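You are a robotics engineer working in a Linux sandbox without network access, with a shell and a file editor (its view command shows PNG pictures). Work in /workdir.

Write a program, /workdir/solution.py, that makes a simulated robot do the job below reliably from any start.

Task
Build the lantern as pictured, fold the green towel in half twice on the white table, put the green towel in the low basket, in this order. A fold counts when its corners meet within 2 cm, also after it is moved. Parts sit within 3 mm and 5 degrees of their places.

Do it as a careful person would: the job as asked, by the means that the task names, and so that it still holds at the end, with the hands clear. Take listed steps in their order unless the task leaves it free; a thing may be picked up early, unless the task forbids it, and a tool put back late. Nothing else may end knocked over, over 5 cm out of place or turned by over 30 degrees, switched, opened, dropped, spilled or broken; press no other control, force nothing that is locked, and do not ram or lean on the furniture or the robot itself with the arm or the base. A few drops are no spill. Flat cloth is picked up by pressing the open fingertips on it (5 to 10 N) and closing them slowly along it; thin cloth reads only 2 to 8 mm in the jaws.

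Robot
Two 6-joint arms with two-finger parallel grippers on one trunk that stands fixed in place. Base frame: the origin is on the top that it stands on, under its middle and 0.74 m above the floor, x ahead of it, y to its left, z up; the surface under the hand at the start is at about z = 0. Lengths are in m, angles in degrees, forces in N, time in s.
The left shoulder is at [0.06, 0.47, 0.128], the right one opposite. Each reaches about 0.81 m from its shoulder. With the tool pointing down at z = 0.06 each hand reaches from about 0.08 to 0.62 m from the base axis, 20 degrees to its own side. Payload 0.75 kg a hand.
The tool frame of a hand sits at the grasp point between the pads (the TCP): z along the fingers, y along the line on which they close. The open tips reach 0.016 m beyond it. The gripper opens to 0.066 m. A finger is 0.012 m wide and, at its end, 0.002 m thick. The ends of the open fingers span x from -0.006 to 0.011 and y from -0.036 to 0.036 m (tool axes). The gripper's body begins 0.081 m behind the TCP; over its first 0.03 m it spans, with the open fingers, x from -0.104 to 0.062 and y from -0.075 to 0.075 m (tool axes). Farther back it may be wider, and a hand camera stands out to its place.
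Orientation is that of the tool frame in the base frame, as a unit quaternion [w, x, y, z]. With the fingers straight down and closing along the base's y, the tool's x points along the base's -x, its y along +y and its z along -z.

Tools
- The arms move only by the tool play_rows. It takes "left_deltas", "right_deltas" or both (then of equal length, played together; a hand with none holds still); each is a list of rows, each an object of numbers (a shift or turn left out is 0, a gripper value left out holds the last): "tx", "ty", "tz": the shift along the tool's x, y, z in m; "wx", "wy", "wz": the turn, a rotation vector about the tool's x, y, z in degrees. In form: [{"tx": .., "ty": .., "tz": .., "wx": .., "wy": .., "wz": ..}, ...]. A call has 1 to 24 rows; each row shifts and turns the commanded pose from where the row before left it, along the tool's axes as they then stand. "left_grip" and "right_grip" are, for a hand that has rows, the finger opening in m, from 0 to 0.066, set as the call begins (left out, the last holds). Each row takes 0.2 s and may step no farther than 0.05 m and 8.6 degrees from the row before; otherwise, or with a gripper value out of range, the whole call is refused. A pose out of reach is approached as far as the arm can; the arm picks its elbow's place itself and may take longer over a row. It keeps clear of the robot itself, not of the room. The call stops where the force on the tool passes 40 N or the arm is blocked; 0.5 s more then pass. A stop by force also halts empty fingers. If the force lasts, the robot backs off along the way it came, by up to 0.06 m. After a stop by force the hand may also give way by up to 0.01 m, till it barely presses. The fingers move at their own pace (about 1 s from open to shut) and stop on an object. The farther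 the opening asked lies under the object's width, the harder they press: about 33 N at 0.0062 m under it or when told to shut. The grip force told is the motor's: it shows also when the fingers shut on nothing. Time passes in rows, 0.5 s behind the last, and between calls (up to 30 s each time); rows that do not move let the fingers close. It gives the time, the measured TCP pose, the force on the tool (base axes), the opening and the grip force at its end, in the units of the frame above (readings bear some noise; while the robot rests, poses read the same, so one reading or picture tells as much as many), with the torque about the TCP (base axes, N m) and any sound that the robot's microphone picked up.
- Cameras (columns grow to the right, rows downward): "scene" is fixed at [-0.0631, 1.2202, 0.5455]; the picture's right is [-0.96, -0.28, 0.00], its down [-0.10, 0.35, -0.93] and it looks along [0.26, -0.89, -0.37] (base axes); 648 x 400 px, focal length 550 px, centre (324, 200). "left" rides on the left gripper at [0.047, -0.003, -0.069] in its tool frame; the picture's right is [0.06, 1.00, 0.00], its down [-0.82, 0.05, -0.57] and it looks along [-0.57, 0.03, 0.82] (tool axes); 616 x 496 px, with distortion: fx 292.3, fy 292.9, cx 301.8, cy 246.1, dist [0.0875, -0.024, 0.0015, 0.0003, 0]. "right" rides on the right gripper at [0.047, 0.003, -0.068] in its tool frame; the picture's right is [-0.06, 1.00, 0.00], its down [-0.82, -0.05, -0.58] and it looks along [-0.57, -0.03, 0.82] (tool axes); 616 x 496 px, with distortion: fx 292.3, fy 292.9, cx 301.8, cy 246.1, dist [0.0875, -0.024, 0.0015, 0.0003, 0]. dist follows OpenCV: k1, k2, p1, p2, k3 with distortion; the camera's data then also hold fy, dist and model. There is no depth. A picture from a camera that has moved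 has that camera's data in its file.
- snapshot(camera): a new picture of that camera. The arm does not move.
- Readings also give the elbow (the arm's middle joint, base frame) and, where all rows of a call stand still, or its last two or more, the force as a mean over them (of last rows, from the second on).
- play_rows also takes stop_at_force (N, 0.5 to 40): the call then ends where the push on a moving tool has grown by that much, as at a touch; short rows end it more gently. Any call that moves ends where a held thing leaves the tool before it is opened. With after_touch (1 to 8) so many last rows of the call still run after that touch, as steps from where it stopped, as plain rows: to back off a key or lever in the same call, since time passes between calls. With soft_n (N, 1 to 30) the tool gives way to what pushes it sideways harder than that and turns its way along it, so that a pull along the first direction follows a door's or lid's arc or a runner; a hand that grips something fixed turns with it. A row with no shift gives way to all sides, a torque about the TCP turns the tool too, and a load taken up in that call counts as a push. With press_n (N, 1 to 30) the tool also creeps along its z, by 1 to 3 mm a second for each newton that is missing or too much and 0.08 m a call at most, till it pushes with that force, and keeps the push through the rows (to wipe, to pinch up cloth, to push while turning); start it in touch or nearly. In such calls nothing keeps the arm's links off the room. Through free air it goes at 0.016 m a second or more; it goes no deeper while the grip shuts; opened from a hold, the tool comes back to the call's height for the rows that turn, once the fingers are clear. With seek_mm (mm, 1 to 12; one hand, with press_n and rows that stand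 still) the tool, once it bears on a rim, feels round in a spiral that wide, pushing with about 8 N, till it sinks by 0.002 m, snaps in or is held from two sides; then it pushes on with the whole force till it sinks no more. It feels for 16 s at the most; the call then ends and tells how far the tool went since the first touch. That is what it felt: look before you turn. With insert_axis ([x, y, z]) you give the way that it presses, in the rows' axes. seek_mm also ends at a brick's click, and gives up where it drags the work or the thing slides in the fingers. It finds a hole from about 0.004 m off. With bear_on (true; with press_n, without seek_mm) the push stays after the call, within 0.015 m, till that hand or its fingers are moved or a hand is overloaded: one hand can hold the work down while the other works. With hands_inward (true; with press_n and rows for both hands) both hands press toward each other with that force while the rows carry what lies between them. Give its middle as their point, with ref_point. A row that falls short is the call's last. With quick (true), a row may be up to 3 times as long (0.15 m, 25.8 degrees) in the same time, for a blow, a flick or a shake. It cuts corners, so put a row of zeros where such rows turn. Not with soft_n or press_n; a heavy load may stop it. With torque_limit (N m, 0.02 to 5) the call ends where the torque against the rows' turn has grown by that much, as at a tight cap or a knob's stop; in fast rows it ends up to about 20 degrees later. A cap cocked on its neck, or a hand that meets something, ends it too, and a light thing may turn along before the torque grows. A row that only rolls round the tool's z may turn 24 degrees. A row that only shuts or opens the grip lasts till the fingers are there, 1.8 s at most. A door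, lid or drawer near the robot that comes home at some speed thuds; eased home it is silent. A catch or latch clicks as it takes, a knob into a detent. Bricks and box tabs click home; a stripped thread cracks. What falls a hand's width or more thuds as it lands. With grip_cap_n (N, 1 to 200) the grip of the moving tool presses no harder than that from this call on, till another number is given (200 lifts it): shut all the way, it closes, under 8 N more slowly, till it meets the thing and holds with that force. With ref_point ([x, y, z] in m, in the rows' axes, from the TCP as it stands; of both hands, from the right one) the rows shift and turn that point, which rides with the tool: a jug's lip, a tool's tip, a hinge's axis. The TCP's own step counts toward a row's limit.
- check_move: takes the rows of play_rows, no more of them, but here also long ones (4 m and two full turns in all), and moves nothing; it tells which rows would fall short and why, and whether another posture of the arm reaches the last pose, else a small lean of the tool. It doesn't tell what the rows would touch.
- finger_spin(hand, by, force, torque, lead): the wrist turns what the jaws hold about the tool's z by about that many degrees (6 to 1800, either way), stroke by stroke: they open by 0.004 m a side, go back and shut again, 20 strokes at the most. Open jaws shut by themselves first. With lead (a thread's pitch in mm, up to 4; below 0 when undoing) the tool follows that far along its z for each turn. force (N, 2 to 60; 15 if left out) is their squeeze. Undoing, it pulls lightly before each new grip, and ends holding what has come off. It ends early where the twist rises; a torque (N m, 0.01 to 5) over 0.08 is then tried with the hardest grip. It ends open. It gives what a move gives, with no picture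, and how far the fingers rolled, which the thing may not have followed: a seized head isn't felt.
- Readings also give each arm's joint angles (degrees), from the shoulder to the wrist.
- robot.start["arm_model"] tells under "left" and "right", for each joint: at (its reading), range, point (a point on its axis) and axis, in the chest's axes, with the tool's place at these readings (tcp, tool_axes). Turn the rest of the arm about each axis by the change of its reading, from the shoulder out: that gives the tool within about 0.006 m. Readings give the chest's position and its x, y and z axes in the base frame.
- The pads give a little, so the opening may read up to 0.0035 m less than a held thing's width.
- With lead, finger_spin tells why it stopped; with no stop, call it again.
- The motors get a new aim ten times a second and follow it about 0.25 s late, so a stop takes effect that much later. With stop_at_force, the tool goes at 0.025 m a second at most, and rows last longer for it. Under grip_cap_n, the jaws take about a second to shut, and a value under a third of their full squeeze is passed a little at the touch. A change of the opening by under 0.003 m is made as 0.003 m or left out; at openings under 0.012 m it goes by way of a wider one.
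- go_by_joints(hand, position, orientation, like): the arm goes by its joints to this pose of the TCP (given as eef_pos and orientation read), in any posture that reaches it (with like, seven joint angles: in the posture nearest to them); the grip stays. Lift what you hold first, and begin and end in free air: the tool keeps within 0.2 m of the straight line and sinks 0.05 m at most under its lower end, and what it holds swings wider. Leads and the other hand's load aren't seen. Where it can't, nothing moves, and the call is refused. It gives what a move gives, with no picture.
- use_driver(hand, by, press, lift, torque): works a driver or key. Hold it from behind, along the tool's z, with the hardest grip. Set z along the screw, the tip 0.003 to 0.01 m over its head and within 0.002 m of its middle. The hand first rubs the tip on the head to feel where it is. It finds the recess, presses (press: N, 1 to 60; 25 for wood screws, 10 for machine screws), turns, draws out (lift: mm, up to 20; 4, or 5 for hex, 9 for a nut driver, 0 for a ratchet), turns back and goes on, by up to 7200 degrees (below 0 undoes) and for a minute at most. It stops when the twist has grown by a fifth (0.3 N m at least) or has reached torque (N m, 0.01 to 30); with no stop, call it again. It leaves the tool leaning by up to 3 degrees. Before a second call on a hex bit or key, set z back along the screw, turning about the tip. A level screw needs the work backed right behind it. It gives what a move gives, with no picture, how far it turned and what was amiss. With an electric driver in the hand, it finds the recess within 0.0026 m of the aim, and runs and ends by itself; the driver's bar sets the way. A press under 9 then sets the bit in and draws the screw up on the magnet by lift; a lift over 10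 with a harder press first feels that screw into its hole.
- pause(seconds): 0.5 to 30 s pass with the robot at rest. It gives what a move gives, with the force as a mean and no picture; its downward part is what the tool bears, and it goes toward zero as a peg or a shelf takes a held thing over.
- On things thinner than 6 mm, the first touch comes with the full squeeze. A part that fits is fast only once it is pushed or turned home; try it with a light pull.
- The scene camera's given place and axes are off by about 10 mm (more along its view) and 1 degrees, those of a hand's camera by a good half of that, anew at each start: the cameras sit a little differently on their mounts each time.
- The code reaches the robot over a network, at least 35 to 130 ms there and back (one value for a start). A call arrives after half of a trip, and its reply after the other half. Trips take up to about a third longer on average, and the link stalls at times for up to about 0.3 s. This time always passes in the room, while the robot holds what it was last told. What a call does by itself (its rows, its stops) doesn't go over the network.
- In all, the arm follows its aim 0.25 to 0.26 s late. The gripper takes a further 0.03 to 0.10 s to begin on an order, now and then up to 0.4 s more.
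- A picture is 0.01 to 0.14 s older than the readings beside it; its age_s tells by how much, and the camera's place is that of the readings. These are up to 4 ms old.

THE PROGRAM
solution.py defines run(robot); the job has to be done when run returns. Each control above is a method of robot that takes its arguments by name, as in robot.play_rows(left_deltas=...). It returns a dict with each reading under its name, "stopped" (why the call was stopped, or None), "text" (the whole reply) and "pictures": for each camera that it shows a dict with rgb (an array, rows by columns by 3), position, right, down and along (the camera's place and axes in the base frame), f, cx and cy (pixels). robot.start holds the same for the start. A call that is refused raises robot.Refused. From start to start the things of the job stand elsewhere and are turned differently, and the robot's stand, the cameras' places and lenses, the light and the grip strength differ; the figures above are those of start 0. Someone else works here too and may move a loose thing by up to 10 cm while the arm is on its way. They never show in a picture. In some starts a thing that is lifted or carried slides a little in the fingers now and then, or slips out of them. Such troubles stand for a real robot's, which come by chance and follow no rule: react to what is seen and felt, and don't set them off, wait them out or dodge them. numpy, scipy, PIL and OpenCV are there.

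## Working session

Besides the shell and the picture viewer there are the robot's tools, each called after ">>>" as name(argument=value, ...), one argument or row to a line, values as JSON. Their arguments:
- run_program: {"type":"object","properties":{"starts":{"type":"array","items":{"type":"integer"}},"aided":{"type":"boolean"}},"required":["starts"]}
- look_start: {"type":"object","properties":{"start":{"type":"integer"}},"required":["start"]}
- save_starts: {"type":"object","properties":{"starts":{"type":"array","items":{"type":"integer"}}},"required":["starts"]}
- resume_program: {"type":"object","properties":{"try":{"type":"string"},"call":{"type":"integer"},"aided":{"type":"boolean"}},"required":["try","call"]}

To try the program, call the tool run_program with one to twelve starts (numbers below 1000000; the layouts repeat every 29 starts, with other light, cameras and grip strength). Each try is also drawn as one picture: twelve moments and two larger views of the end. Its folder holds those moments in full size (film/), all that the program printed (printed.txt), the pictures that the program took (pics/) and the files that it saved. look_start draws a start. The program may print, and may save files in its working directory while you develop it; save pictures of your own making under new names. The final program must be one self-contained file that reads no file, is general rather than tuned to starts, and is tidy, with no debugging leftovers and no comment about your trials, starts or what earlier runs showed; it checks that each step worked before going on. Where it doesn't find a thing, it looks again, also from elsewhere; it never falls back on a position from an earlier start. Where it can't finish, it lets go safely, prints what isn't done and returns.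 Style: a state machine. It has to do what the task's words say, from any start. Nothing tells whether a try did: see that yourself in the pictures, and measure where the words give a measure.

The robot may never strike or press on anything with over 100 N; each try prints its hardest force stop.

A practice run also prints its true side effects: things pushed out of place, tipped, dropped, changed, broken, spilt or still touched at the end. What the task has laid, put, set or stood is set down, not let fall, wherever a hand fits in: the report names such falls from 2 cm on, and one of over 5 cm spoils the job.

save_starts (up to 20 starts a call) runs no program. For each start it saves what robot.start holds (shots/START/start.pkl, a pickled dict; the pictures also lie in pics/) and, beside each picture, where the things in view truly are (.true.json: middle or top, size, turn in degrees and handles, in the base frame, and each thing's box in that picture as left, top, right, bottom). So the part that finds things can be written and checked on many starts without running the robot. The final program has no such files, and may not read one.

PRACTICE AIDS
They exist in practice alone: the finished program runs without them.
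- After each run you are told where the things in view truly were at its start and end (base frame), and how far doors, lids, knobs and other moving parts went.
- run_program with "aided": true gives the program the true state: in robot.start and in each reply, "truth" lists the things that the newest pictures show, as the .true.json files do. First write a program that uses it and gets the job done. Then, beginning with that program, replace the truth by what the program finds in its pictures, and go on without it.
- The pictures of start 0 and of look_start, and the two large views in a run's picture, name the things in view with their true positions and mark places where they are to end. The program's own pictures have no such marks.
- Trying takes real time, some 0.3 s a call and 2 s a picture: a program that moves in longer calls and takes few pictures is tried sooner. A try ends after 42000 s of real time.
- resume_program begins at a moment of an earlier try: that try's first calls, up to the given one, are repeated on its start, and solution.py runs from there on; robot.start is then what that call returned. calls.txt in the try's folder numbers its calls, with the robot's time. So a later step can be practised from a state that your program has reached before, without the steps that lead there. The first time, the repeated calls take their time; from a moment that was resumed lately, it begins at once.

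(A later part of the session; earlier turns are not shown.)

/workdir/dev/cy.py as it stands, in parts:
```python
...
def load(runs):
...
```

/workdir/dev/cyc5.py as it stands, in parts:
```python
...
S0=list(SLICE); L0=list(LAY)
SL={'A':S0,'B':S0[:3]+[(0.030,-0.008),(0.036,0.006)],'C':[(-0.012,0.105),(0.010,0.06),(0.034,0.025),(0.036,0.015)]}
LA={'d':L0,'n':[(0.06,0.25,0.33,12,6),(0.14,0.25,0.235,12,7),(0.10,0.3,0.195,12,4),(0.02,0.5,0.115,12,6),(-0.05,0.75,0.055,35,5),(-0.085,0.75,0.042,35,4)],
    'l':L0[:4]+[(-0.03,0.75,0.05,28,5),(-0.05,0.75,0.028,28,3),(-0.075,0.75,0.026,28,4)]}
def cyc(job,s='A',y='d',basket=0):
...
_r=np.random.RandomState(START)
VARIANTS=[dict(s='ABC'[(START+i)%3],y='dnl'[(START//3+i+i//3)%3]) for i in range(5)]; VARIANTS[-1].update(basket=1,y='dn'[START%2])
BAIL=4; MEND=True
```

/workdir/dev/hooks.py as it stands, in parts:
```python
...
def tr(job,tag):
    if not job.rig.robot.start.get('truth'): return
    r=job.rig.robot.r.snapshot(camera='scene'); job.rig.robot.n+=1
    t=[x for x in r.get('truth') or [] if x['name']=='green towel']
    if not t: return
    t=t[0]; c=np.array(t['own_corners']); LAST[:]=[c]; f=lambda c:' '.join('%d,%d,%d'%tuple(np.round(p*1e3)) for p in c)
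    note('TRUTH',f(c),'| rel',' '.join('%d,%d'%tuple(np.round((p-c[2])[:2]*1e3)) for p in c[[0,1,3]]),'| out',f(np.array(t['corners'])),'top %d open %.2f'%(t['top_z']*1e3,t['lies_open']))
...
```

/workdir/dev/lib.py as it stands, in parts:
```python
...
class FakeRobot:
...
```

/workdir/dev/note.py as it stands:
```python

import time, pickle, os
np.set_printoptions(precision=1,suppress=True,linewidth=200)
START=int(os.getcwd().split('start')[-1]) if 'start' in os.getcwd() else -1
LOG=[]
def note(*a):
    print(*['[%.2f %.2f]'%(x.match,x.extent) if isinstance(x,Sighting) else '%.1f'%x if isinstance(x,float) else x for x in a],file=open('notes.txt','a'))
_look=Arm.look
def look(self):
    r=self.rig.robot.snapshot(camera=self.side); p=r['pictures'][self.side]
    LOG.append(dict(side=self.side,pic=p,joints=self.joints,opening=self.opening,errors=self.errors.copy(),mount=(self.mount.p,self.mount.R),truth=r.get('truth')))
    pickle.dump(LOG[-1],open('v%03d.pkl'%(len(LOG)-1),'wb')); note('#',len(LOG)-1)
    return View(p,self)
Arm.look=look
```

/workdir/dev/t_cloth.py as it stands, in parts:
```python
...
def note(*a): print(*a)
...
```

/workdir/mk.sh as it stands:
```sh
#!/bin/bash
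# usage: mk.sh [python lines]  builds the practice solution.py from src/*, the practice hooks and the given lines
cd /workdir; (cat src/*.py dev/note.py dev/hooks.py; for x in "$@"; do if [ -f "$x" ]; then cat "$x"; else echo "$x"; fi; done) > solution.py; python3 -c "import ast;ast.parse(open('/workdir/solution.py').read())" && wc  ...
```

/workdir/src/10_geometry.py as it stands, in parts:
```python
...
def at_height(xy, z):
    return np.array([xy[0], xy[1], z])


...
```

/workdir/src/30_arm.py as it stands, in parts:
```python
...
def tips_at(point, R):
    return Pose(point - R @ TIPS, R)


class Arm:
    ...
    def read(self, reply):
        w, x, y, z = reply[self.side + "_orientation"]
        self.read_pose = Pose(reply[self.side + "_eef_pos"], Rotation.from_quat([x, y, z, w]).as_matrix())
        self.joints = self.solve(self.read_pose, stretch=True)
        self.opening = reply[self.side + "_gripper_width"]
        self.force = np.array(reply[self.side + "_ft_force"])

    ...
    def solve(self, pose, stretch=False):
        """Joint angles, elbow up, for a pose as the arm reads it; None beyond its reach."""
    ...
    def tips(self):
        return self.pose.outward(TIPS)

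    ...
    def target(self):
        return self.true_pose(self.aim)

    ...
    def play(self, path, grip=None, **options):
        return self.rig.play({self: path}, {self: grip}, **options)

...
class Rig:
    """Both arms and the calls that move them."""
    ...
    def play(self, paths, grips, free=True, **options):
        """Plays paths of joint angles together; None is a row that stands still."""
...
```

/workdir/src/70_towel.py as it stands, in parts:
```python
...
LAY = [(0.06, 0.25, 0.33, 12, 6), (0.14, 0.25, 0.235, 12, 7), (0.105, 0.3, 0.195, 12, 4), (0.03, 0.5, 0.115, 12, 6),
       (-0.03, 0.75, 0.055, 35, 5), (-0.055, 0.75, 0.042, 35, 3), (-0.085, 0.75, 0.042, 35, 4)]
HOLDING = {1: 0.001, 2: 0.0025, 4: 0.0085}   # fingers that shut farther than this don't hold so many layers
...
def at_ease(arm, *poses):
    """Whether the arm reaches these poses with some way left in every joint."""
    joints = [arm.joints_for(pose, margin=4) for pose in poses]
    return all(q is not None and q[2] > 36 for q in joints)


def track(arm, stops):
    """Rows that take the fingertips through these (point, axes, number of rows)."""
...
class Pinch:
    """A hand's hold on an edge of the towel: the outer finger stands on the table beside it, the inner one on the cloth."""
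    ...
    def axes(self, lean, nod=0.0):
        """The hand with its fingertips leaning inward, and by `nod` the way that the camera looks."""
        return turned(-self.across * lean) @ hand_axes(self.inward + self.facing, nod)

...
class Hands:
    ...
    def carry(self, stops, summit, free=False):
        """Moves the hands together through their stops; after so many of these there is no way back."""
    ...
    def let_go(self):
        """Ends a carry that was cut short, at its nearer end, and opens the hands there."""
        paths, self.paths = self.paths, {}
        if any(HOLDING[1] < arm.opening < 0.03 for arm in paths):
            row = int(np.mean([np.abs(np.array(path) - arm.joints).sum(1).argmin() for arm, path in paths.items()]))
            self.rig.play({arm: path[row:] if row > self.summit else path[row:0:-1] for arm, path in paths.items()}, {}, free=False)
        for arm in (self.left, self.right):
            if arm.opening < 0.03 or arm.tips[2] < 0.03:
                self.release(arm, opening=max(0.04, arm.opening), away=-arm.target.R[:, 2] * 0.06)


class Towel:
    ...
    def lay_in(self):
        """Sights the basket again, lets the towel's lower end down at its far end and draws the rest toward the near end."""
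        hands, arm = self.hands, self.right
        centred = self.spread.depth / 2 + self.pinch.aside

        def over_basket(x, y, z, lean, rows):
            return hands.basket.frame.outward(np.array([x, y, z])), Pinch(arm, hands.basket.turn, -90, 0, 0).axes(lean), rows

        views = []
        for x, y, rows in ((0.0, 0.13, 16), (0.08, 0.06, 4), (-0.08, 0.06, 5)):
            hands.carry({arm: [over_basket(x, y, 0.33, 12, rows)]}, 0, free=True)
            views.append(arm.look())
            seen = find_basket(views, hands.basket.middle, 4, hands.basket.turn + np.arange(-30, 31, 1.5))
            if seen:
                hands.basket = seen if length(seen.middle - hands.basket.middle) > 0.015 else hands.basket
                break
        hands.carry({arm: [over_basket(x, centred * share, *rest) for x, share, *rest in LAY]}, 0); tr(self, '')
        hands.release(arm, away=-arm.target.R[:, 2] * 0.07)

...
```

View /workdir/runs/101_start130/film.png

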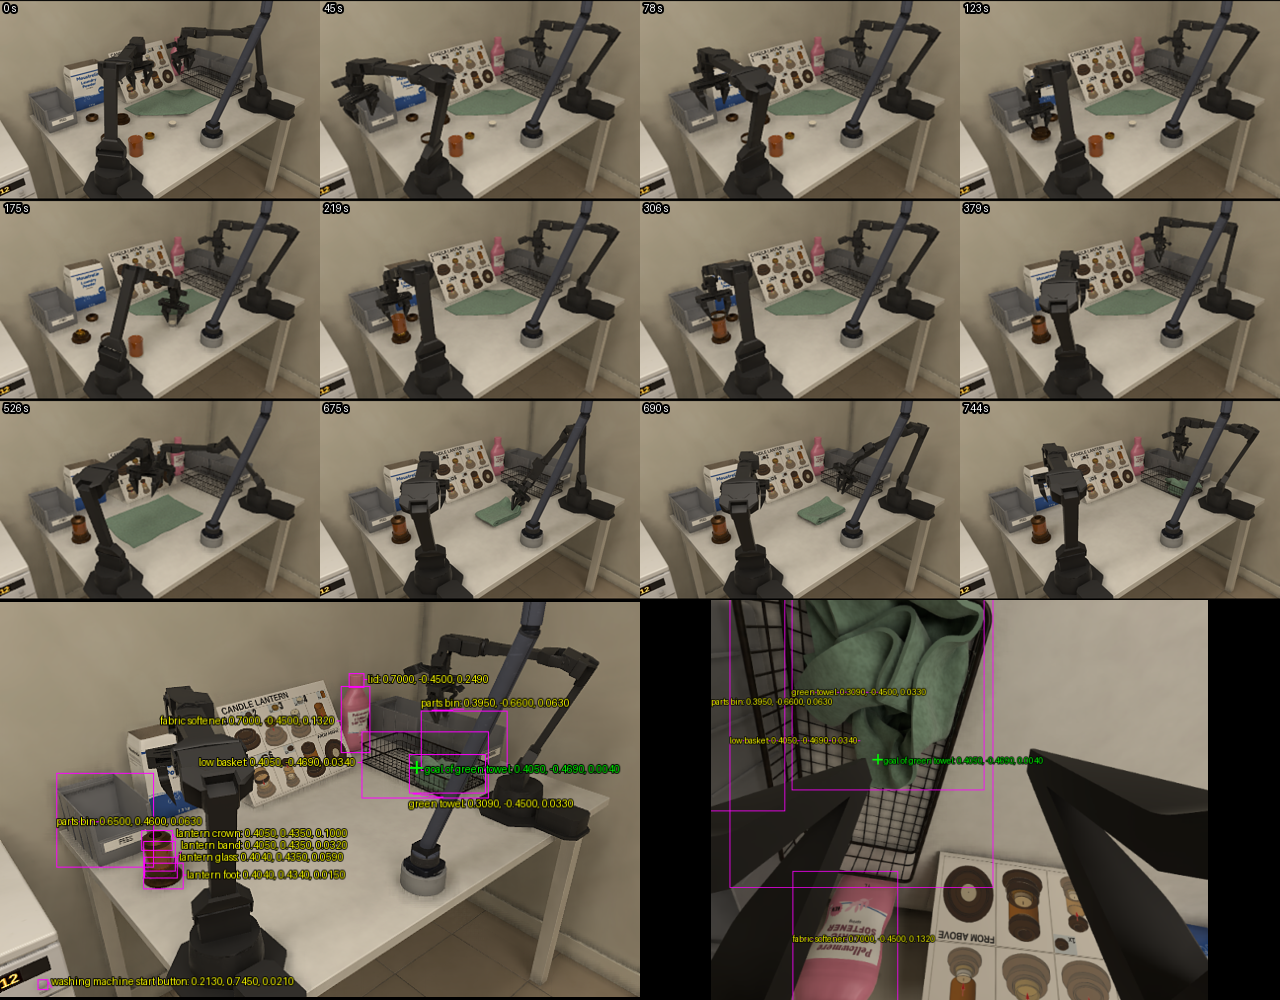

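```bash
cd /workdir; cat dev/lib.py | head -30; cat > dev/t_lay.py <<'E'
import sys; sys.path.insert(0,'/workdir/dev')
from lib import *
import json
B=[]
for s in range(29):
    for f in glob.glob(f'/workdir/shots/{s}/**/*scene*.true.json',recursive=True):
        t=json.load(open(f)); t=t if isinstance(t,list) else t.get('things',t)
        for x in t:
            if x['name']=='low basket' and 'middle' in x: B.append((s,*np.round(x['middle'][:2],3),x.get('turn',x.get('turned'))))
print(B)
rig=Rig(FakeRobot(0)); a=rig.right
for x in (0.26,0.28,0.30,0.32,0.34,0.36):
    print(x,[(le,None if (q:=a.solve(tips_at(np.array([x,-0.44,0.042]),Pinch(a,0,-90,0,0).axes(le)))) is None else np.round(q[[1,2,4]]).astype(int).tolist()) for le in (12,20,25,30,35)])
E
python3 dev/t_lay.py
```

```text
"""Loads src/* as a module-like namespace for offline work."""
import glob,pickle,sys,numpy as np
for _f in sorted(glob.glob('/workdir/src/*.py')):
    exec(compile(open(_f).read(),_f,'exec'),globals())
np.set_printoptions(precision=2,suppress=True,linewidth=200)
class FakeRobot:
    def __init__(s,n): s.start=pickle.load(open(f'/workdir/shots/{n%29}/start.pkl','rb'))
def rgb8(v,gain=0.8): return np.ascontiguousarray((np.clip(v.light*gain,0,1)**(1/2.2)*255).astype(np.uint8)[...,::-1])
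def overlay(v,items,others=None,zoom=3,size=None):
    """items: [(shape,pose)] -> rotated crop round the first"""
    im=cv2.resize(rgb8(v),None,fx=zoom,fy=zoom,interpolation=cv2.INTER_CUBIC); box=None
    for sh,p in items:
        o=Outline(v,sh,p,{k:q for k,q in (others or {}).items() if k is not sh}); ok=v.shows(o.pixels)
        for q,k in zip(o.pixels,ok): cv2.circle(im,tuple(np.int32((q+0.5)*zoom*8-4)),8,(0,255,0) if k else (255,0,0),-1,cv2.LINE_AA,3)
        if box is None: box=(o.pixels.min(0)+o.pixels.max(0))/2; half=size or max(60,int(np.ptp(o.pixels,axis=0).max()*0.65))
    c=cv2.getRectSubPix(im,(2*half*zoom,2*half*zoom),tuple(map(float,box*zoom)))
    return cv2.resize(cv2.rotate(c,cv2.ROTATE_180),(400,400),interpolation=cv2.INTER_AREA)
def tiles(ims,cols=4,name='/workdir/out/m.png'):
    ims=list(ims); ims+=[np.zeros_like(ims[0])]*(-len(ims)%cols)
    cv2.imwrite(name,np.vstack([np.hstack(ims[i:i+cols]) for i in range(0,len(ims),cols)]))
[]
0.26 [(12, [-29, 152, 45]), (20, [-35, 158, 38]), (25, [-39, 161, 33]), (30, [-42, 165, 29]), (35, [-45, 168, 26])]
0.28 [(12, [-24, 149, 43]), (20, [-30, 155, 35]), (25, [-33, 158, 30]), (30, [-36, 162, 25]), (35, [-38, 165, 21])]
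0.3 [(12, [-20, 146, 42]), (20, [-25, 152, 33]), (25, [-27, 155, 28]), (30, [-30, 159, 22]), (35, [-32, 163, 17])]
0.32 [(12, [-16, 142, 41]), (20, [-20, 148, 32]), (25, [-23, 152, 26]), (30, [-25, 156, 20]), (35, [-27, 159, 14])]
0.34 [(12, [-12, 139, 41]), (20, [-16, 145, 31]), (25, [-18, 149, 25]), (30, [-20, 152, 19]), (35, [-22, 156, 12])]
0.36 [(12, [-8, 135, 41]), (20, [-12, 141, 31]), (25, [-14, 145, 25]), (30, [-16, 149, 18]), (35, [-17, 153, 11])]
```

```bash
cd /workdir; python3 - <<'E'
p='src/70_towel.py'; s=open(p).read()
s=s.replace('''(-0.03, 0.75, 0.055, 35, 5), (-0.055, 0.75, 0.042, 35, 3), (-0.085, 0.75, 0.042, 35, 4)]''','''(-0.03, 0.75, 0.055, 30, 5), (-0.055, 0.75, 0.038, 30, 3), (-0.085, 0.75, 0.038, 30, 4)]''')
s=s.replace('''        hands.carry({arm: [over_basket(x, centred * share, *rest) for x, share, *rest in LAY]}, 0); tr(self, '')
''','''        for most in range(30, 0, -3):
            stops = [over_basket(x, centred * share, z, min(lean, most), rows) for x, share, z, lean, rows in LAY]
            if at_ease(arm, *(tips_at(point, R) for point, R, _ in stops[-3:])):
                break
        note("lean", most)
        hands.carry({arm: stops}, 0); tr(self, '')
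''')
s=s.replace('''        for arm in (self.left, self.right):
            if arm.opening < 0.03 or arm.tips[2] < 0.03:
''','''        for arm in (self.left, self.right):
            if HOLDING[1] < arm.opening < 0.03 and arm.tips[2] > 0.1:
                arm.play(track(arm, [(at_height(arm.tips, 0.09), arm.target.R, 12)]), free=False)
            if arm.opening < 0.03 or arm.tips[2] < 0.03:
''')
open(p,'w').write(s)
p='dev/cyc5.py'; s=open(p).read()
s=s.replace("'C':[(-0.012,0.105),(0.010,0.06),(0.034,0.025),(0.036,0.015)]","'C':S0[:3]+[(0.028,-0.016),(0.034,-0.008)]")
s=s.replace("(-0.05,0.75,0.055,35,5),(-0.085,0.75,0.042,35,4)","(-0.05,0.75,0.055,30,5),(-0.085,0.75,0.038,30,4)")
s=s.replace("(-0.03,0.75,0.05,28,5),(-0.05,0.75,0.028,28,3),(-0.075,0.75,0.026,28,4)","(-0.03,0.75,0.05,24,5),(-0.055,0.75,0.026,24,3),(-0.085,0.75,0.024,24,4)")
s=s.replace("y='dn'[START%2]","y='dnl'[START%3]")
open(p,'w').write(s)
E
./mk.sh dev/cyc5.py
```

```text
2206 solution.py
```

>>> run_program(
  starts=[197,198,199,200,201,202,203,204,205,206,207,208],
  aided=true,
)

```text
start 197: the program ran to its end; ended at 904 s after 503 calls; force stops 0; side effects: none; picture: runs/102_start197/film.png
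truly, at the start (base frame, m): lantern foot middle [0.112, 0.094, 0.015], turned -138.0 degrees; lantern cup middle [0.392, 0.319, 0.007], turned 46.0 degrees; lantern tealight middle [0.264, 0.349, 0.009], turned -99.0 degrees; lantern glass middle [0.342, 0.215, 0.035], turned -153.0 degrees; lantern band middle [0.484, 0.29, 0.008], turned -105.0 degrees; lantern crown middle [0.097, 0.332, 0.013], turned 93.0 degrees; green towel middle [0.379, -0.098, 0.004], its own corners [[0.244, -0.331, 0.003], [0.386, -0.207, 0.008], [0.499, 0.143, 0.003], [0.411, -0.039, 0.008]], 81% lying open; white table top [0.35, -0.1, 0.0], turned -90.0 degrees; low basket top [0.374, -0.463, 0.004], turned -92.0 degrees; leaflet middle [0.652, -0.12, 0.133], turned -86.0 degrees; low basket middle [0.374, -0.463, 0.034], turned -92.0 degrees; laundry powder box middle [0.7, 0.25, 0.118], turned -90.0 degrees
truly, at the end (base frame, m): lantern foot middle [0.334, 0.431, 0.015], turned -38.0 degrees; lantern glass middle [0.334, 0.432, 0.059], turned -109.0 degrees; lantern band middle [0.334, 0.433, 0.032], turned -93.0 degrees; lantern crown middle [0.334, 0.432, 0.1], turned 161.0 degrees; green towel middle [0.364, -0.457, 0.019], its own corners [[0.26, -0.38, 0.016], [0.241, -0.405, 0.012], [0.261, -0.393, 0.022], [0.268, -0.384, 0.027]], 27% lying open; white table top [0.35, -0.1, 0.0], turned -90.0 degrees; low basket top [0.374, -0.463, 0.004], turned -92.0 degrees; low basket middle [0.374, -0.463, 0.034], turned -92.0 degrees; parts bin middle [0.395, -0.66, 0.063], turned -90.0 degrees; lid middle [0.7, -0.45, 0.249], turned -90.0 degrees; parts bin middle [0.65, 0.46, 0.063], turned -90.0 degrees; fabric softener middle [0.7, -0.45, 0.132], turned -90.0 degrees
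truly, parts that move: washing machine start button slides from 0 (shut) to 2 (open) mm: -0 at the start, -0 to -0 on the way, -0 at the end; washing machine power button slides from 0 (shut) to 2 (open) mm: -0 at the start, -0 to -0 on the way, -0 at the end
pick_part: stopped in row 3 (left hand): the held thing left the tool
pick_part: stopped in row 5 (left hand): the held thing left the tool
open_flap: the fingers have missed the towel
Done.

start 198: the program ran to its end; ended at 958 s after 560 calls; force stops 0; side effects: none; picture: runs/102_start198/film.png
truly, at the start (base frame, m): lantern foot middle [0.192, 0.168, 0.015], turned -65.0 degrees; lantern cup middle [0.369, 0.345, 0.007], turned 60.0 degrees; lantern tealight middle [0.128, 0.282, 0.009], turned -21.0 degrees; lantern glass middle [0.461, 0.279, 0.035], turned -1.0 degrees; lantern band middle [0.237, 0.438, 0.008], turned 59.0 degrees; lantern crown middle [0.489, 0.186, 0.013], turned -71.0 degrees; green towel middle [0.331, -0.11, 0.004], its own corners [[0.196, -0.343, 0.003], [0.338, -0.219, 0.008], [0.451, 0.131, 0.003], [0.363, -0.051, 0.008]], 81% lying open; white table top [0.35, -0.1, 0.0], turned -90.0 degrees; low basket top [0.384, -0.467, 0.004], turned -91.0 degrees; leaflet middle [0.655, -0.106, 0.133], turned -93.0 degrees; low basket middle [0.384, -0.467, 0.034], turned -91.0 degrees; laundry powder box middle [0.7, 0.25, 0.118], turned -90.0 degrees
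truly, at the end (base frame, m): lantern foot middle [0.421, 0.44, 0.015], turned -33.0 degrees; lantern glass middle [0.422, 0.441, 0.059], turned 20.0 degrees; lantern band middle [0.421, 0.441, 0.032], turned 67.0 degrees; lantern crown middle [0.421, 0.441, 0.1], turned -73.0 degrees; green towel middle [0.354, -0.465, 0.02], its own corners [[0.293, -0.377, 0.009], [0.256, -0.384, 0.007], [0.265, -0.383, 0.015], [0.282, -0.383, 0.029]], 26% lying open; white table top [0.35, -0.1, 0.0], turned -90.0 degrees; low basket top [0.384, -0.467, 0.004], turned -91.0 degrees; low basket middle [0.384, -0.467, 0.034], turned -91.0 degrees; parts bin middle [0.395, -0.66, 0.063], turned -90.0 degrees; lid middle [0.7, -0.45, 0.249], turned -90.0 degrees; parts bin middle [0.65, 0.46, 0.063], turned -90.0 degrees; fabric softener middle [0.7, -0.45, 0.132], turned -90.0 degrees
truly, parts that move: washing machine start button slides from 0 (shut) to 2 (open) mm: -0 at the start, -0 to -0 on the way, -0 at the end
open_flap: the fingers have missed the towel
open_flap: the fingers have missed the towel
Done.

start 199: the program ran to its end; ended at 865 s after 516 calls; force stops 0; side effects: none; picture: runs/102_start199/film.png
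truly, at the start (base frame, m): lantern foot middle [0.134, 0.111, 0.015], turned 167.0 degrees; lantern cup middle [0.12, 0.276, 0.007], turned 29.0 degrees; lantern tealight middle [0.248, 0.256, 0.009], turned -6.0 degrees; lantern glass middle [0.46, 0.257, 0.035], turned -156.0 degrees; lantern band middle [0.44, 0.422, 0.008], turned 60.0 degrees; lantern crown middle [0.312, 0.145, 0.013], turned -166.0 degrees; green towel middle [0.36, -0.116, 0.004], its own corners [[0.228, -0.35, 0.003], [0.368, -0.225, 0.008], [0.476, 0.127, 0.003], [0.391, -0.057, 0.008]], 81% lying open; white table top [0.35, -0.1, 0.0], turned -90.0 degrees; low basket top [0.382, -0.455, 0.004], turned -92.0 degrees; leaflet middle [0.637, -0.079, 0.133], turned -87.0 degrees; low basket middle [0.382, -0.455, 0.034], turned -92.0 degrees; laundry powder box middle [0.7, 0.25, 0.118], turned -90.0 degrees
truly, at the end (base frame, m): lantern foot middle [0.313, 0.408, 0.015], turned -128.0 degrees; lantern glass middle [0.313, 0.408, 0.059], turned -142.0 degrees; lantern band middle [0.314, 0.409, 0.032], turned 80.0 degrees; lantern crown middle [0.312, 0.408, 0.1], turned -123.0 degrees; green towel middle [0.362, -0.453, 0.018], its own corners [[0.239, -0.391, 0.007], [0.238, -0.397, 0.012], [0.255, -0.392, 0.02], [0.27, -0.381, 0.023]], 27% lying open; white table top [0.35, -0.1, 0.0], turned -90.0 degrees; low basket top [0.382, -0.455, 0.004], turned -92.0 degrees; low basket middle [0.382, -0.455, 0.034], turned -92.0 degrees; parts bin middle [0.395, -0.66, 0.063], turned -90.0 degrees; parts bin middle [0.65, 0.46, 0.063], turned -90.0 degrees; fabric softener middle [0.7, -0.45, 0.132], turned -90.0 degrees
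truly, parts that move: washing machine start button slides from 0 (shut) to 2 (open) mm: -0 at the start, -0 to -0 on the way, -0 at the end; washing machine power button slides from 0 (shut) to 2 (open) mm: -0 at the start, -0 to -0 on the way, -0 at the end
fit_part: stopped in row 4 (left hand): the held thing left the tool
check_part: the crown does not sit in its place
Done.

start 200: the program ran to its end; ended at 881 s after 532 calls; force stops 10, the hardest at 44 N; side effects: none; picture: runs/102_start200/film.png
truly, at the start (base frame, m): lantern foot middle [0.25, 0.51, 0.015], turned 92.0 degrees; lantern cup middle [0.289, 0.637, 0.007], turned 18.0 degrees; lantern tealight middle [0.455, 0.515, 0.009], turned 28.0 degrees; lantern glass middle [0.413, 0.386, 0.035], turned -54.0 degrees; lantern band middle [0.353, 0.486, 0.008], turned -2.0 degrees; lantern crown middle [0.24, 0.386, 0.013], turned 20.0 degrees; green towel middle [0.371, 0.088, 0.004], its own corners [[0.237, -0.146, 0.003], [0.378, -0.021, 0.008], [0.489, 0.33, 0.003], [0.402, 0.147, 0.008]], 81% lying open; white table top [0.35, 0.1, 0.0], turned -90.0 degrees; low basket top [0.35, -0.254, 0.004], turned -90.0 degrees; parts bin middle [0.395, -0.46, 0.063], turned -90.0 degrees; low basket middle [0.35, -0.254, 0.034], turned -90.0 degrees; parts bin middle [0.65, -0.46, 0.063], turned -90.0 degrees; lid middle [0.7, -0.25, 0.249], turned -90.0 degrees; fabric softener middle [0.7, -0.25, 0.132], turned -90.0 degrees; laundry powder box middle [0.7, 0.45, 0.118], turned -90.0 degrees
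truly, at the end (base frame, m): lantern foot middle [0.402, 0.618, 0.015], turned 104.0 degrees; lantern glass middle [0.403, 0.619, 0.059], turned -18.0 degrees; lantern band middle [0.403, 0.62, 0.032], turned 17.0 degrees; lantern crown middle [0.403, 0.619, 0.1], turned 69.0 degrees; green towel middle [0.259, 0.057, 0.013], its own corners [[0.189, -0.048, 0.003], [0.198, -0.056, 0.006], [0.192, -0.054, 0.014], [0.191, -0.044, 0.02]], 26% lying open; white table top [0.35, 0.1, 0.0], turned -90.0 degrees; low basket top [0.36, -0.241, 0.004], turned -91.0 degrees; parts bin middle [0.395, -0.46, 0.063], turned -90.0 degrees; low basket middle [0.36, -0.241, 0.034], turned -91.0 degrees; parts bin middle [0.65, -0.46, 0.063], turned -90.0 degrees; laundry powder box middle [0.7, 0.45, 0.118], turned -90.0 degrees
Done.

start 201: the program ran to its end; ended at 817 s after 483 calls; force stops 0; side effects: none; picture: runs/102_start201/film.png
truly, at the start (base frame, m): lantern foot middle [0.14, 0.176, 0.015], turned -114.0 degrees; lantern cup middle [0.246, 0.407, 0.007], turned -132.0 degrees; lantern tealight middle [0.393, 0.273, 0.009], turned -175.0 degrees; lantern glass middle [0.471, 0.173, 0.035], turned -94.0 degrees; lantern band middle [0.121, 0.298, 0.008], turned -161.0 degrees; lantern crown middle [0.375, 0.352, 0.013], turned -119.0 degrees; green towel middle [0.306, -0.111, 0.004], its own corners [[0.189, -0.354, 0.003], [0.321, -0.22, 0.008], [0.408, 0.138, 0.003], [0.334, -0.051, 0.008]], 81% lying open; white table top [0.35, -0.1, 0.0], turned -90.0 degrees; low basket top [0.377, -0.461, 0.004], turned -90.0 degrees; leaflet middle [0.639, -0.081, 0.133], turned -93.0 degrees; low basket middle [0.377, -0.461,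 0.034], turned -90.0 degrees; laundry powder box middle [0.7, 0.25, 0.118], turned -90.0 degrees
truly, at the end (base frame, m): lantern foot middle [0.436, 0.453, 0.015], turned -86.0 degrees; lantern glass middle [0.437, 0.453, 0.059], turned -150.0 degrees; lantern band middle [0.436, 0.453, 0.032], turned -132.0 degrees; lantern crown middle [0.436, 0.454, 0.1], turned 173.0 degrees; green towel middle [0.346, -0.451, 0.017], its own corners [[0.239, -0.379, 0.013], [0.225, -0.389, 0.022], [0.238, -0.386, 0.032], [0.258, -0.377, 0.028]], 26% lying open; white table top [0.35, -0.1, 0.0], turned -90.0 degrees; low basket top [0.377, -0.461, 0.004], turned -90.0 degrees; low basket middle [0.377, -0.461, 0.034], turned -90.0 degrees; parts bin middle [0.395, -0.66, 0.063], turned -90.0 degrees; parts bin middle [0.65, 0.46, 0.063], turned -90.0 degrees; fabric softener middle [0.7, -0.45, 0.132], turned -90.0 degrees
truly, parts that move: washing machine start button slides from 0 (shut) to 2 (open) mm: -0 at the start, -0 to -0 on the way, -0 at the end
Done.

start 202: the program ran to its end; ended at 863 s after 488 calls; force stops 0; side effects: none; picture: runs/102_start202/film.png
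truly, at the start (base frame, m): lantern foot middle [0.198, 0.094, 0.015], turned -130.0 degrees; lantern tealight middle [0.39, 0.308, 0.009], turned 101.0 degrees; lantern glass middle [0.399, 0.39, 0.035], turned -9.0 degrees; lantern band middle [0.545, 0.275, 0.008], turned -8.0 degrees; lantern crown middle [0.272, 0.411, 0.013], turned 103.0 degrees; green towel middle [0.371, -0.112, 0.004], its own corners [[0.237, -0.346, 0.003], [0.378, -0.221, 0.008], [0.489, 0.13, 0.003], [0.402, -0.053, 0.008]], 81% lying open; white table top [0.35, -0.1, 0.0], turned -90.0 degrees; low basket top [0.389, -0.456, 0.004], turned -88.0 degrees; leaflet middle [0.65, -0.079, 0.133], turned -91.0 degrees; low basket middle [0.389, -0.456, 0.034], turned -88.0 degrees; laundry powder box middle [0.7, 0.25, 0.118], turned -90.0 degrees
truly, at the end (base frame, m): lantern foot middle [0.467, 0.479, 0.015], turned -148.0 degrees; lantern glass middle [0.468, 0.479, 0.059], turned -94.0 degrees; lantern band middle [0.467, 0.48, 0.032], turned -68.0 degrees; lantern crown middle [0.468, 0.479, 0.1], turned 30.0 degrees; green towel middle [0.375, -0.455, 0.019], its own corners [[0.235, -0.415, 0.007], [0.243, -0.416, 0.013], [0.269, -0.395, 0.015], [0.286, -0.389, 0.02]], 27% lying open; white table top [0.35, -0.1, 0.0], turned -90.0 degrees; low basket top [0.389, -0.456, 0.004], turned -88.0 degrees; low basket middle [0.389, -0.456, 0.034], turned -88.0 degrees; parts bin middle [0.395, -0.66, 0.063], turned -90.0 degrees; lid middle [0.7, -0.45, 0.249], turned -90.0 degrees; washing machine start button middle [0.214, 0.745, 0.021], slid to -0.0 (shut 0.0, open 0.002); parts bin middle [0.65, 0.46, 0.063], turned -90.0 degrees; fabric softener middle [0.7, -0.45,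 0.132], turned -90.0 degrees
truly, parts that move: washing machine start button slides from 0 (shut) to 2 (open) mm: -0 at the start, -0 to -0 on the way, -0 at the end; washing machine power button slides from 0 (shut) to 2 (open) mm: -0 at the start, -0 to -0 on the way, -0 at the end
Done.

start 203: the program ran to its end; ended at 744 s after 437 calls; force stops 0; side effects: none; picture: runs/102_start203/film.png
truly, at the start (base frame, m): lantern foot middle [0.202, 0.163, 0.015], turned 112.0 degrees; lantern tealight middle [0.357, 0.383, 0.009], turned 27.0 degrees; lantern glass middle [0.532, 0.204, 0.035], turned 68.0 degrees; lantern band middle [0.513, 0.323, 0.008], turned -103.0 degrees; lantern crown middle [0.386, 0.216, 0.013], turned -1.0 degrees; green towel middle [0.397, -0.118, 0.004], its own corners [[0.275, -0.356, 0.003], [0.409, -0.228, 0.008], [0.504, 0.129, 0.003], [0.426, -0.058, 0.008]], 81% lying open; white table top [0.35, -0.1, 0.0], turned -90.0 degrees; low basket top [0.383, -0.454, 0.004], turned -89.0 degrees; leaflet middle [0.645, -0.074, 0.133], turned -91.0 degrees; laundry powder box middle [0.7, 0.25, 0.118], turned -90.0 degrees; low basket middle [0.383, -0.454, 0.034], turned -89.0 degrees; parts bin middle [0.65, 0.46, 0.063], turned -90.0 degrees
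truly, at the end (base frame, m): lantern foot middle [0.446, 0.462, 0.015], turned 127.0 degrees; lantern glass middle [0.447, 0.463, 0.059], turned -7.0 degrees; lantern band middle [0.447, 0.463, 0.032], turned -132.0 degrees; lantern crown middle [0.448, 0.459, 0.104], turned 0.0 degrees; green towel middle [0.397, -0.118, 0.004], its own corners [[0.275, -0.356, 0.003], [0.409, -0.228, 0.008], [0.504, 0.129, 0.003], [0.426, -0.058, 0.008]], 81% lying open; white table top [0.35, -0.1, 0.0], turned -90.0 degrees; low basket top [0.383, -0.454, 0.004], turned -89.0 degrees; low basket middle [0.383, -0.454, 0.034], turned -89.0 degrees; parts bin middle [0.395, -0.66, 0.063], turned -90.0 degrees
truly, parts that move: washing machine start button slides from 0 (shut) to 2 (open) mm: -0 at the start, -0 to -0 on the way, -0 at the end
fit_part: stopped in row 8 (left hand): the held thing left the tool
check_part: the cup does not sit in its place
pick_part: the cup has been moved
pick_part: a finger has come down on the glass
pick_part: the fingers have missed the band
pick_part: the fingers have missed the band
pick_part: the fingers have missed the band
fit_part: stopped in row 6 (left hand): the held thing left the tool
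check_part: the crown does not sit in its place
fit_part: stopped in row 13 (left hand): the held thing left the tool
check_part: the crown does not sit in its place
pick_part: the crown is not in sight
pick_part: the crown is not in sight
pick_part: the crown is not in sight

start 204: the program ran to its end; ended at 925 s after 517 calls; force stops 0; side effects: none; picture: runs/102_start204/film.png
truly, at the start (base frame, m): lantern foot middle [0.278, 0.164, 0.015], turned -119.0 degrees; lantern cup middle [0.156, 0.237, 0.007], turned 17.0 degrees; lantern tealight middle [0.168, 0.358, 0.009], turned 9.0 degrees; lantern glass middle [0.491, 0.194, 0.035], turned 159.0 degrees; lantern band middle [0.36, 0.308, 0.008], turned 86.0 degrees; lantern crown middle [0.021, 0.215, 0.013], turned 52.0 degrees; green towel middle [0.391, -0.103, 0.004], its own corners [[0.257, -0.337, 0.003], [0.398, -0.212, 0.008], [0.509, 0.139, 0.003], [0.422, -0.044, 0.008]], 81% lying open; white table top [0.35, -0.1, 0.0], turned -90.0 degrees; low basket top [0.365, -0.463, 0.004], turned -88.0 degrees; leaflet middle [0.645, -0.083, 0.133], turned -91.0 degrees; laundry powder box middle [0.7, 0.25, 0.118], turned -90.0 degrees; low basket middle [0.365, -0.463, 0.034], turned -88.0 degrees; parts bin middle [0.65, 0.46, 0.063], turned -90.0 degrees
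truly, at the end (base frame, m): lantern foot middle [0.332, 0.434, 0.015], turned -71.0 degrees; lantern glass middle [0.332, 0.435, 0.059], turned 154.0 degrees; lantern band middle [0.331, 0.434, 0.032], turned 106.0 degrees; lantern crown middle [0.333, 0.435, 0.1], turned 143.0 degrees; green towel middle [0.347, -0.458, 0.016], its own corners [[0.222, -0.395, 0.007], [0.213, -0.417, 0.01], [0.235, -0.407, 0.019], [0.253, -0.395, 0.024]], 28% lying open; white table top [0.35, -0.1, 0.0], turned -90.0 degrees; low basket top [0.365, -0.463, 0.004], turned -88.0 degrees; low basket middle [0.365, -0.463, 0.034], turned -88.0 degrees; parts bin middle [0.395, -0.66, 0.063], turned -90.0 degrees; parts bin middle [0.65, 0.46, 0.063], turned -90.0 degrees; fabric softener middle [0.7, -0.45, 0.132], turned -90.0 degrees
truly, parts that move: washing machine start button slides from 0 (shut) to 2 (open) mm: -0 at the start, -0 to -0 on the way, -0 at the end
Done.

start 205: the program ran to its end; ended at 602 s after 347 calls; force stops 0; side effects: none; picture: runs/102_start205/film.png
truly, at the start (base frame, m): lantern foot middle [0.176, 0.269, 0.015], turned -8.0 degrees; lantern cup middle [0.418, 0.377, 0.007], turned -84.0 degrees; lantern tealight middle [0.264, 0.118, 0.009], turned -103.0 degrees; lantern glass middle [0.32, 0.317, 0.035], turned 168.0 degrees; lantern band middle [0.5, 0.286, 0.008], turned 100.0 degrees; lantern crown middle [0.318, 0.463, 0.013], turned -140.0 degrees; green towel middle [0.327, -0.092, 0.004], its own corners [[0.229, -0.343, 0.003], [0.35, -0.199, 0.008], [0.408, 0.164, 0.003], [0.349, -0.029, 0.008]], 81% lying open; white table top [0.35, -0.1, 0.0], turned -90.0 degrees; low basket top [0.388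, -0.462, 0.004], turned -91.0 degrees; leaflet middle [0.626, -0.094, 0.133], turned -92.0 degrees; low basket middle [0.388, -0.462, 0.034], turned -91.0 degrees; laundry powder box middle [0.7, 0.25, 0.118], turned -90.0 degrees
truly, at the end (base frame, m): lantern foot middle [0.453, 0.482, 0.015], turned -35.0 degrees; lantern cup middle [0.454, 0.483, 0.031], turned -153.0 degrees; lantern tealight middle [0.455, 0.482, 0.037], turned -126.0 degrees; lantern glass middle [0.302, 0.313, 0.031], turned 115.0 degrees; lantern band middle [0.5, 0.286, 0.008], turned 100.0 degrees; lantern crown middle [0.318, 0.463, 0.013], turned -140.0 degrees; green towel middle [0.327, -0.092, 0.004], its own corners [[0.229, -0.343, 0.003], [0.35, -0.199, 0.008], [0.408, 0.164, 0.003], [0.349, -0.029, 0.008]], 81% lying open; white table top [0.35, -0.1, 0.0], turned -90.0 degrees; low basket top [0.388, -0.462, 0.004], turned -91.0 degrees; low basket middle [0.388, -0.462, 0.034], turned -91.0 degrees; parts bin middle [0.395, -0.66, 0.063], turned -90.0 degrees
truly, parts that move: washing machine start button slides from 0 (shut) to 2 (open) mm: -0 at the start, -0 to -0 on the way, -0 at the end
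fit_part: stopped in row 6 (left hand): the held thing left the tool
check_part: the glass does not sit in its place
pick_part: the glass is not in sight
pick_part: the glass is not in sight
pick_part: the glass is not in sight
pick_part: the glass is not in sight
pick_part: the glass is not in sight

start 206: the program ran to its end; ended at 793 s after 463 calls; force stops 0; side effects: none; picture: runs/102_start206/film.png
truly, at the start (base frame, m): lantern foot middle [0.16, 0.188, 0.015], turned -140.0 degrees; lantern cup middle [0.196, 0.399, 0.007], turned -122.0 degrees; lantern tealight middle [0.301, 0.423, 0.009], turned 57.0 degrees; lantern glass middle [0.573, 0.171, 0.035], turned -159.0 degrees; lantern band middle [0.435, 0.295, 0.008], turned 22.0 degrees; lantern crown middle [0.373, 0.164, 0.013], turned -96.0 degrees; green towel middle [0.371, -0.112, 0.004], its own corners [[0.238, -0.346, 0.003], [0.378, -0.221, 0.008], [0.489, 0.13, 0.003], [0.402, -0.053, 0.008]], 81% lying open; white table top [0.35, -0.1, 0.0], turned -90.0 degrees; low basket top [0.398, -0.463, 0.004], turned -91.0 degrees; leaflet middle [0.647, -0.104, 0.133], turned -94.0 degrees; laundry powder box middle [0.7, 0.25, 0.118], turned -90.0 degrees; low basket middle [0.398, -0.463, 0.034], turned -91.0 degrees
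truly, at the end (base frame, m): lantern foot middle [0.408, 0.419, 0.015], turned -77.0 degrees; lantern glass middle [0.409, 0.42, 0.059], turned -127.0 degrees; lantern band middle [0.409, 0.42, 0.032], turned 41.0 degrees; lantern crown middle [0.409, 0.42, 0.1], turned -59.0 degrees; green towel middle [0.379, -0.456, 0.018], its own corners [[0.265, -0.387, 0.007], [0.253, -0.401, 0.009], [0.267, -0.398, 0.02], [0.287, -0.388, 0.024]], 26% lying open; white table top [0.35, -0.1, 0.0], turned -90.0 degrees; low basket top [0.398, -0.463, 0.004], turned -91.0 degrees; low basket middle [0.398, -0.463, 0.034], turned -91.0 degrees; parts bin middle [0.395, -0.66, 0.063], turned -90.0 degrees; lid middle [0.7, -0.45, 0.249], turned -90.0 degrees; parts bin middle [0.65, 0.46, 0.063], turned -90.0 degrees; fabric softener middle [0.7, -0.45, 0.132], turned -90.0 degrees
truly, parts that move: washing machine start button slides from 0 (shut) to 2 (open) mm: -0 at the start, -0 to -0 on the way, -0 at the end
Done.

start 207: the program ran to its end; ended at 889 s after 525 calls; force stops 0; side effects: none; picture: runs/102_start207/film.png
truly, at the start (base frame, m): lantern foot middle [0.289, 0.175, 0.015], turned -179.0 degrees; lantern cup middle [0.455, 0.324, 0.007], turned 58.0 degrees; lantern tealight middle [0.44, 0.204, 0.009], turned 66.0 degrees; lantern glass middle [0.55, 0.311, 0.035], turned 105.0 degrees; lantern crown middle [0.239, 0.35, 0.013], turned -5.0 degrees; green towel middle [0.405, -0.105, 0.004], its own corners [[0.269, -0.337, 0.003], [0.411, -0.214, 0.008], [0.526, 0.136, 0.003], [0.437, -0.046, 0.008]], 81% lying open; white table top [0.35, -0.1, 0.0], turned -90.0 degrees; low basket top [0.455, -0.468, 0.004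], turned -91.0 degrees; leaflet middle [0.66, -0.116, 0.133], turned -89.0 degrees; laundry powder box middle [0.7, 0.25, 0.118], turned -90.0 degrees; low basket middle [0.455, -0.468, 0.034], turned -91.0 degrees
truly, at the end (base frame, m): lantern foot middle [0.332, 0.431, 0.015], turned -134.0 degrees; lantern glass middle [0.333, 0.431, 0.059], turned -164.0 degrees; lantern band middle [0.333, 0.431, 0.032], turned -179.0 degrees; lantern crown middle [0.333, 0.432, 0.1], turned 31.0 degrees; green towel middle [0.429, -0.469, 0.016], its own corners [[0.309, -0.398, 0.007], [0.301, -0.417, 0.011], [0.319, -0.412, 0.021], [0.338, -0.402, 0.025]], 27% lying open; white table top [0.35, -0.1, 0.0], turned -90.0 degrees; low basket top [0.455, -0.468, 0.004], turned -91.0 degrees; low basket middle [0.455, -0.468, 0.034], turned -91.0 degrees; parts bin middle [0.395, -0.66, 0.063], turned -90.0 degrees; parts bin middle [0.65, 0.46, 0.063], turned -90.0 degrees; fabric softener middle [0.7, -0.45, 0.132], turned -90.0 degrees
truly, parts that move: washing machine start button slides from 0 (shut) to 2 (open) mm: -0 at the start, -0 to -0 on the way, -0 at the end
place_foot: stopped in row 5 (left hand): the held thing left the tool
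place_foot: the foot has been moved
pick_part: the cup has been moved
pick_part: the fingers have missed the band
Done.

start 208: the program ran to its end; ended at 957 s after 571 calls; force stops 10, the hardest at 43 N; side effects: none; picture: runs/102_start208/film.png
truly, at the start (base frame, m): lantern foot middle [0.224, 0.239, 0.015], turned 168.0 degrees; lantern cup middle [0.195, 0.448, 0.007], turned 112.0 degrees; lantern tealight middle [0.483, 0.372, 0.009], turned -81.0 degrees; lantern glass middle [0.462, 0.284, 0.035], turned 114.0 degrees; lantern band middle [0.557, 0.319, 0.008], turned -179.0 degrees; lantern crown middle [0.346, 0.543, 0.013], turned 6.0 degrees; green towel middle [0.371, -0.012, 0.004], its own corners [[0.237, -0.246, 0.003], [0.378, -0.121, 0.008], [0.489, 0.23, 0.003], [0.402, 0.047, 0.008]], 81% lying open; white table top [0.35, 0.0, 0.0], turned -90.0 degrees; low basket top [0.383, -0.358, 0.004], turned -89.0 degrees; leaflet middle [0.64, -0.022, 0.133], turned -95.0 degrees; low basket middle [0.383, -0.358, 0.034], turned -89.0 degrees
truly, at the end (base frame, m): lantern foot middle [0.468, 0.512, 0.015], turned 179.0 degrees; lantern glass middle [0.468, 0.511, 0.059], turned -124.0 degrees; lantern band middle [0.468, 0.512, 0.032], turned -146.0 degrees; lantern crown middle [0.468, 0.511, 0.1], turned -46.0 degrees; green towel middle [0.269, -0.057, 0.012], its own corners [[0.201, -0.166, 0.003], [0.205, -0.172, 0.006], [0.21, -0.174, 0.021], [0.206, -0.158, 0.021]], 27% lying open; white table top [0.35, 0.0, 0.0], turned -90.0 degrees; low basket top [0.394, -0.35, 0.004], turned -89.0 degrees; low basket middle [0.394, -0.35, 0.034], turned -89.0 degrees; parts bin middle [0.395, -0.56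, 0.063], turned -90.0 degrees; lid middle [0.7, -0.35, 0.249], turned -90.0 degrees; fabric softener middle [0.7, -0.35, 0.132], turned -90.0 degrees; laundry powder box middle [0.7, 0.35, 0.118], turned -90.0 degrees
fit_part: stopped in row 4 (left hand): the held thing left the tool
pick_part: the fingers have missed the band
pick_part: stopped in row 5 (left hand): the held thing left the tool
fit_part: stopped in row 17 (left hand): the held thing left the tool
pick_part: the crown is not held as it should be
put_back: stopped in row 1 (left hand): the held thing left the tool
Done.
```

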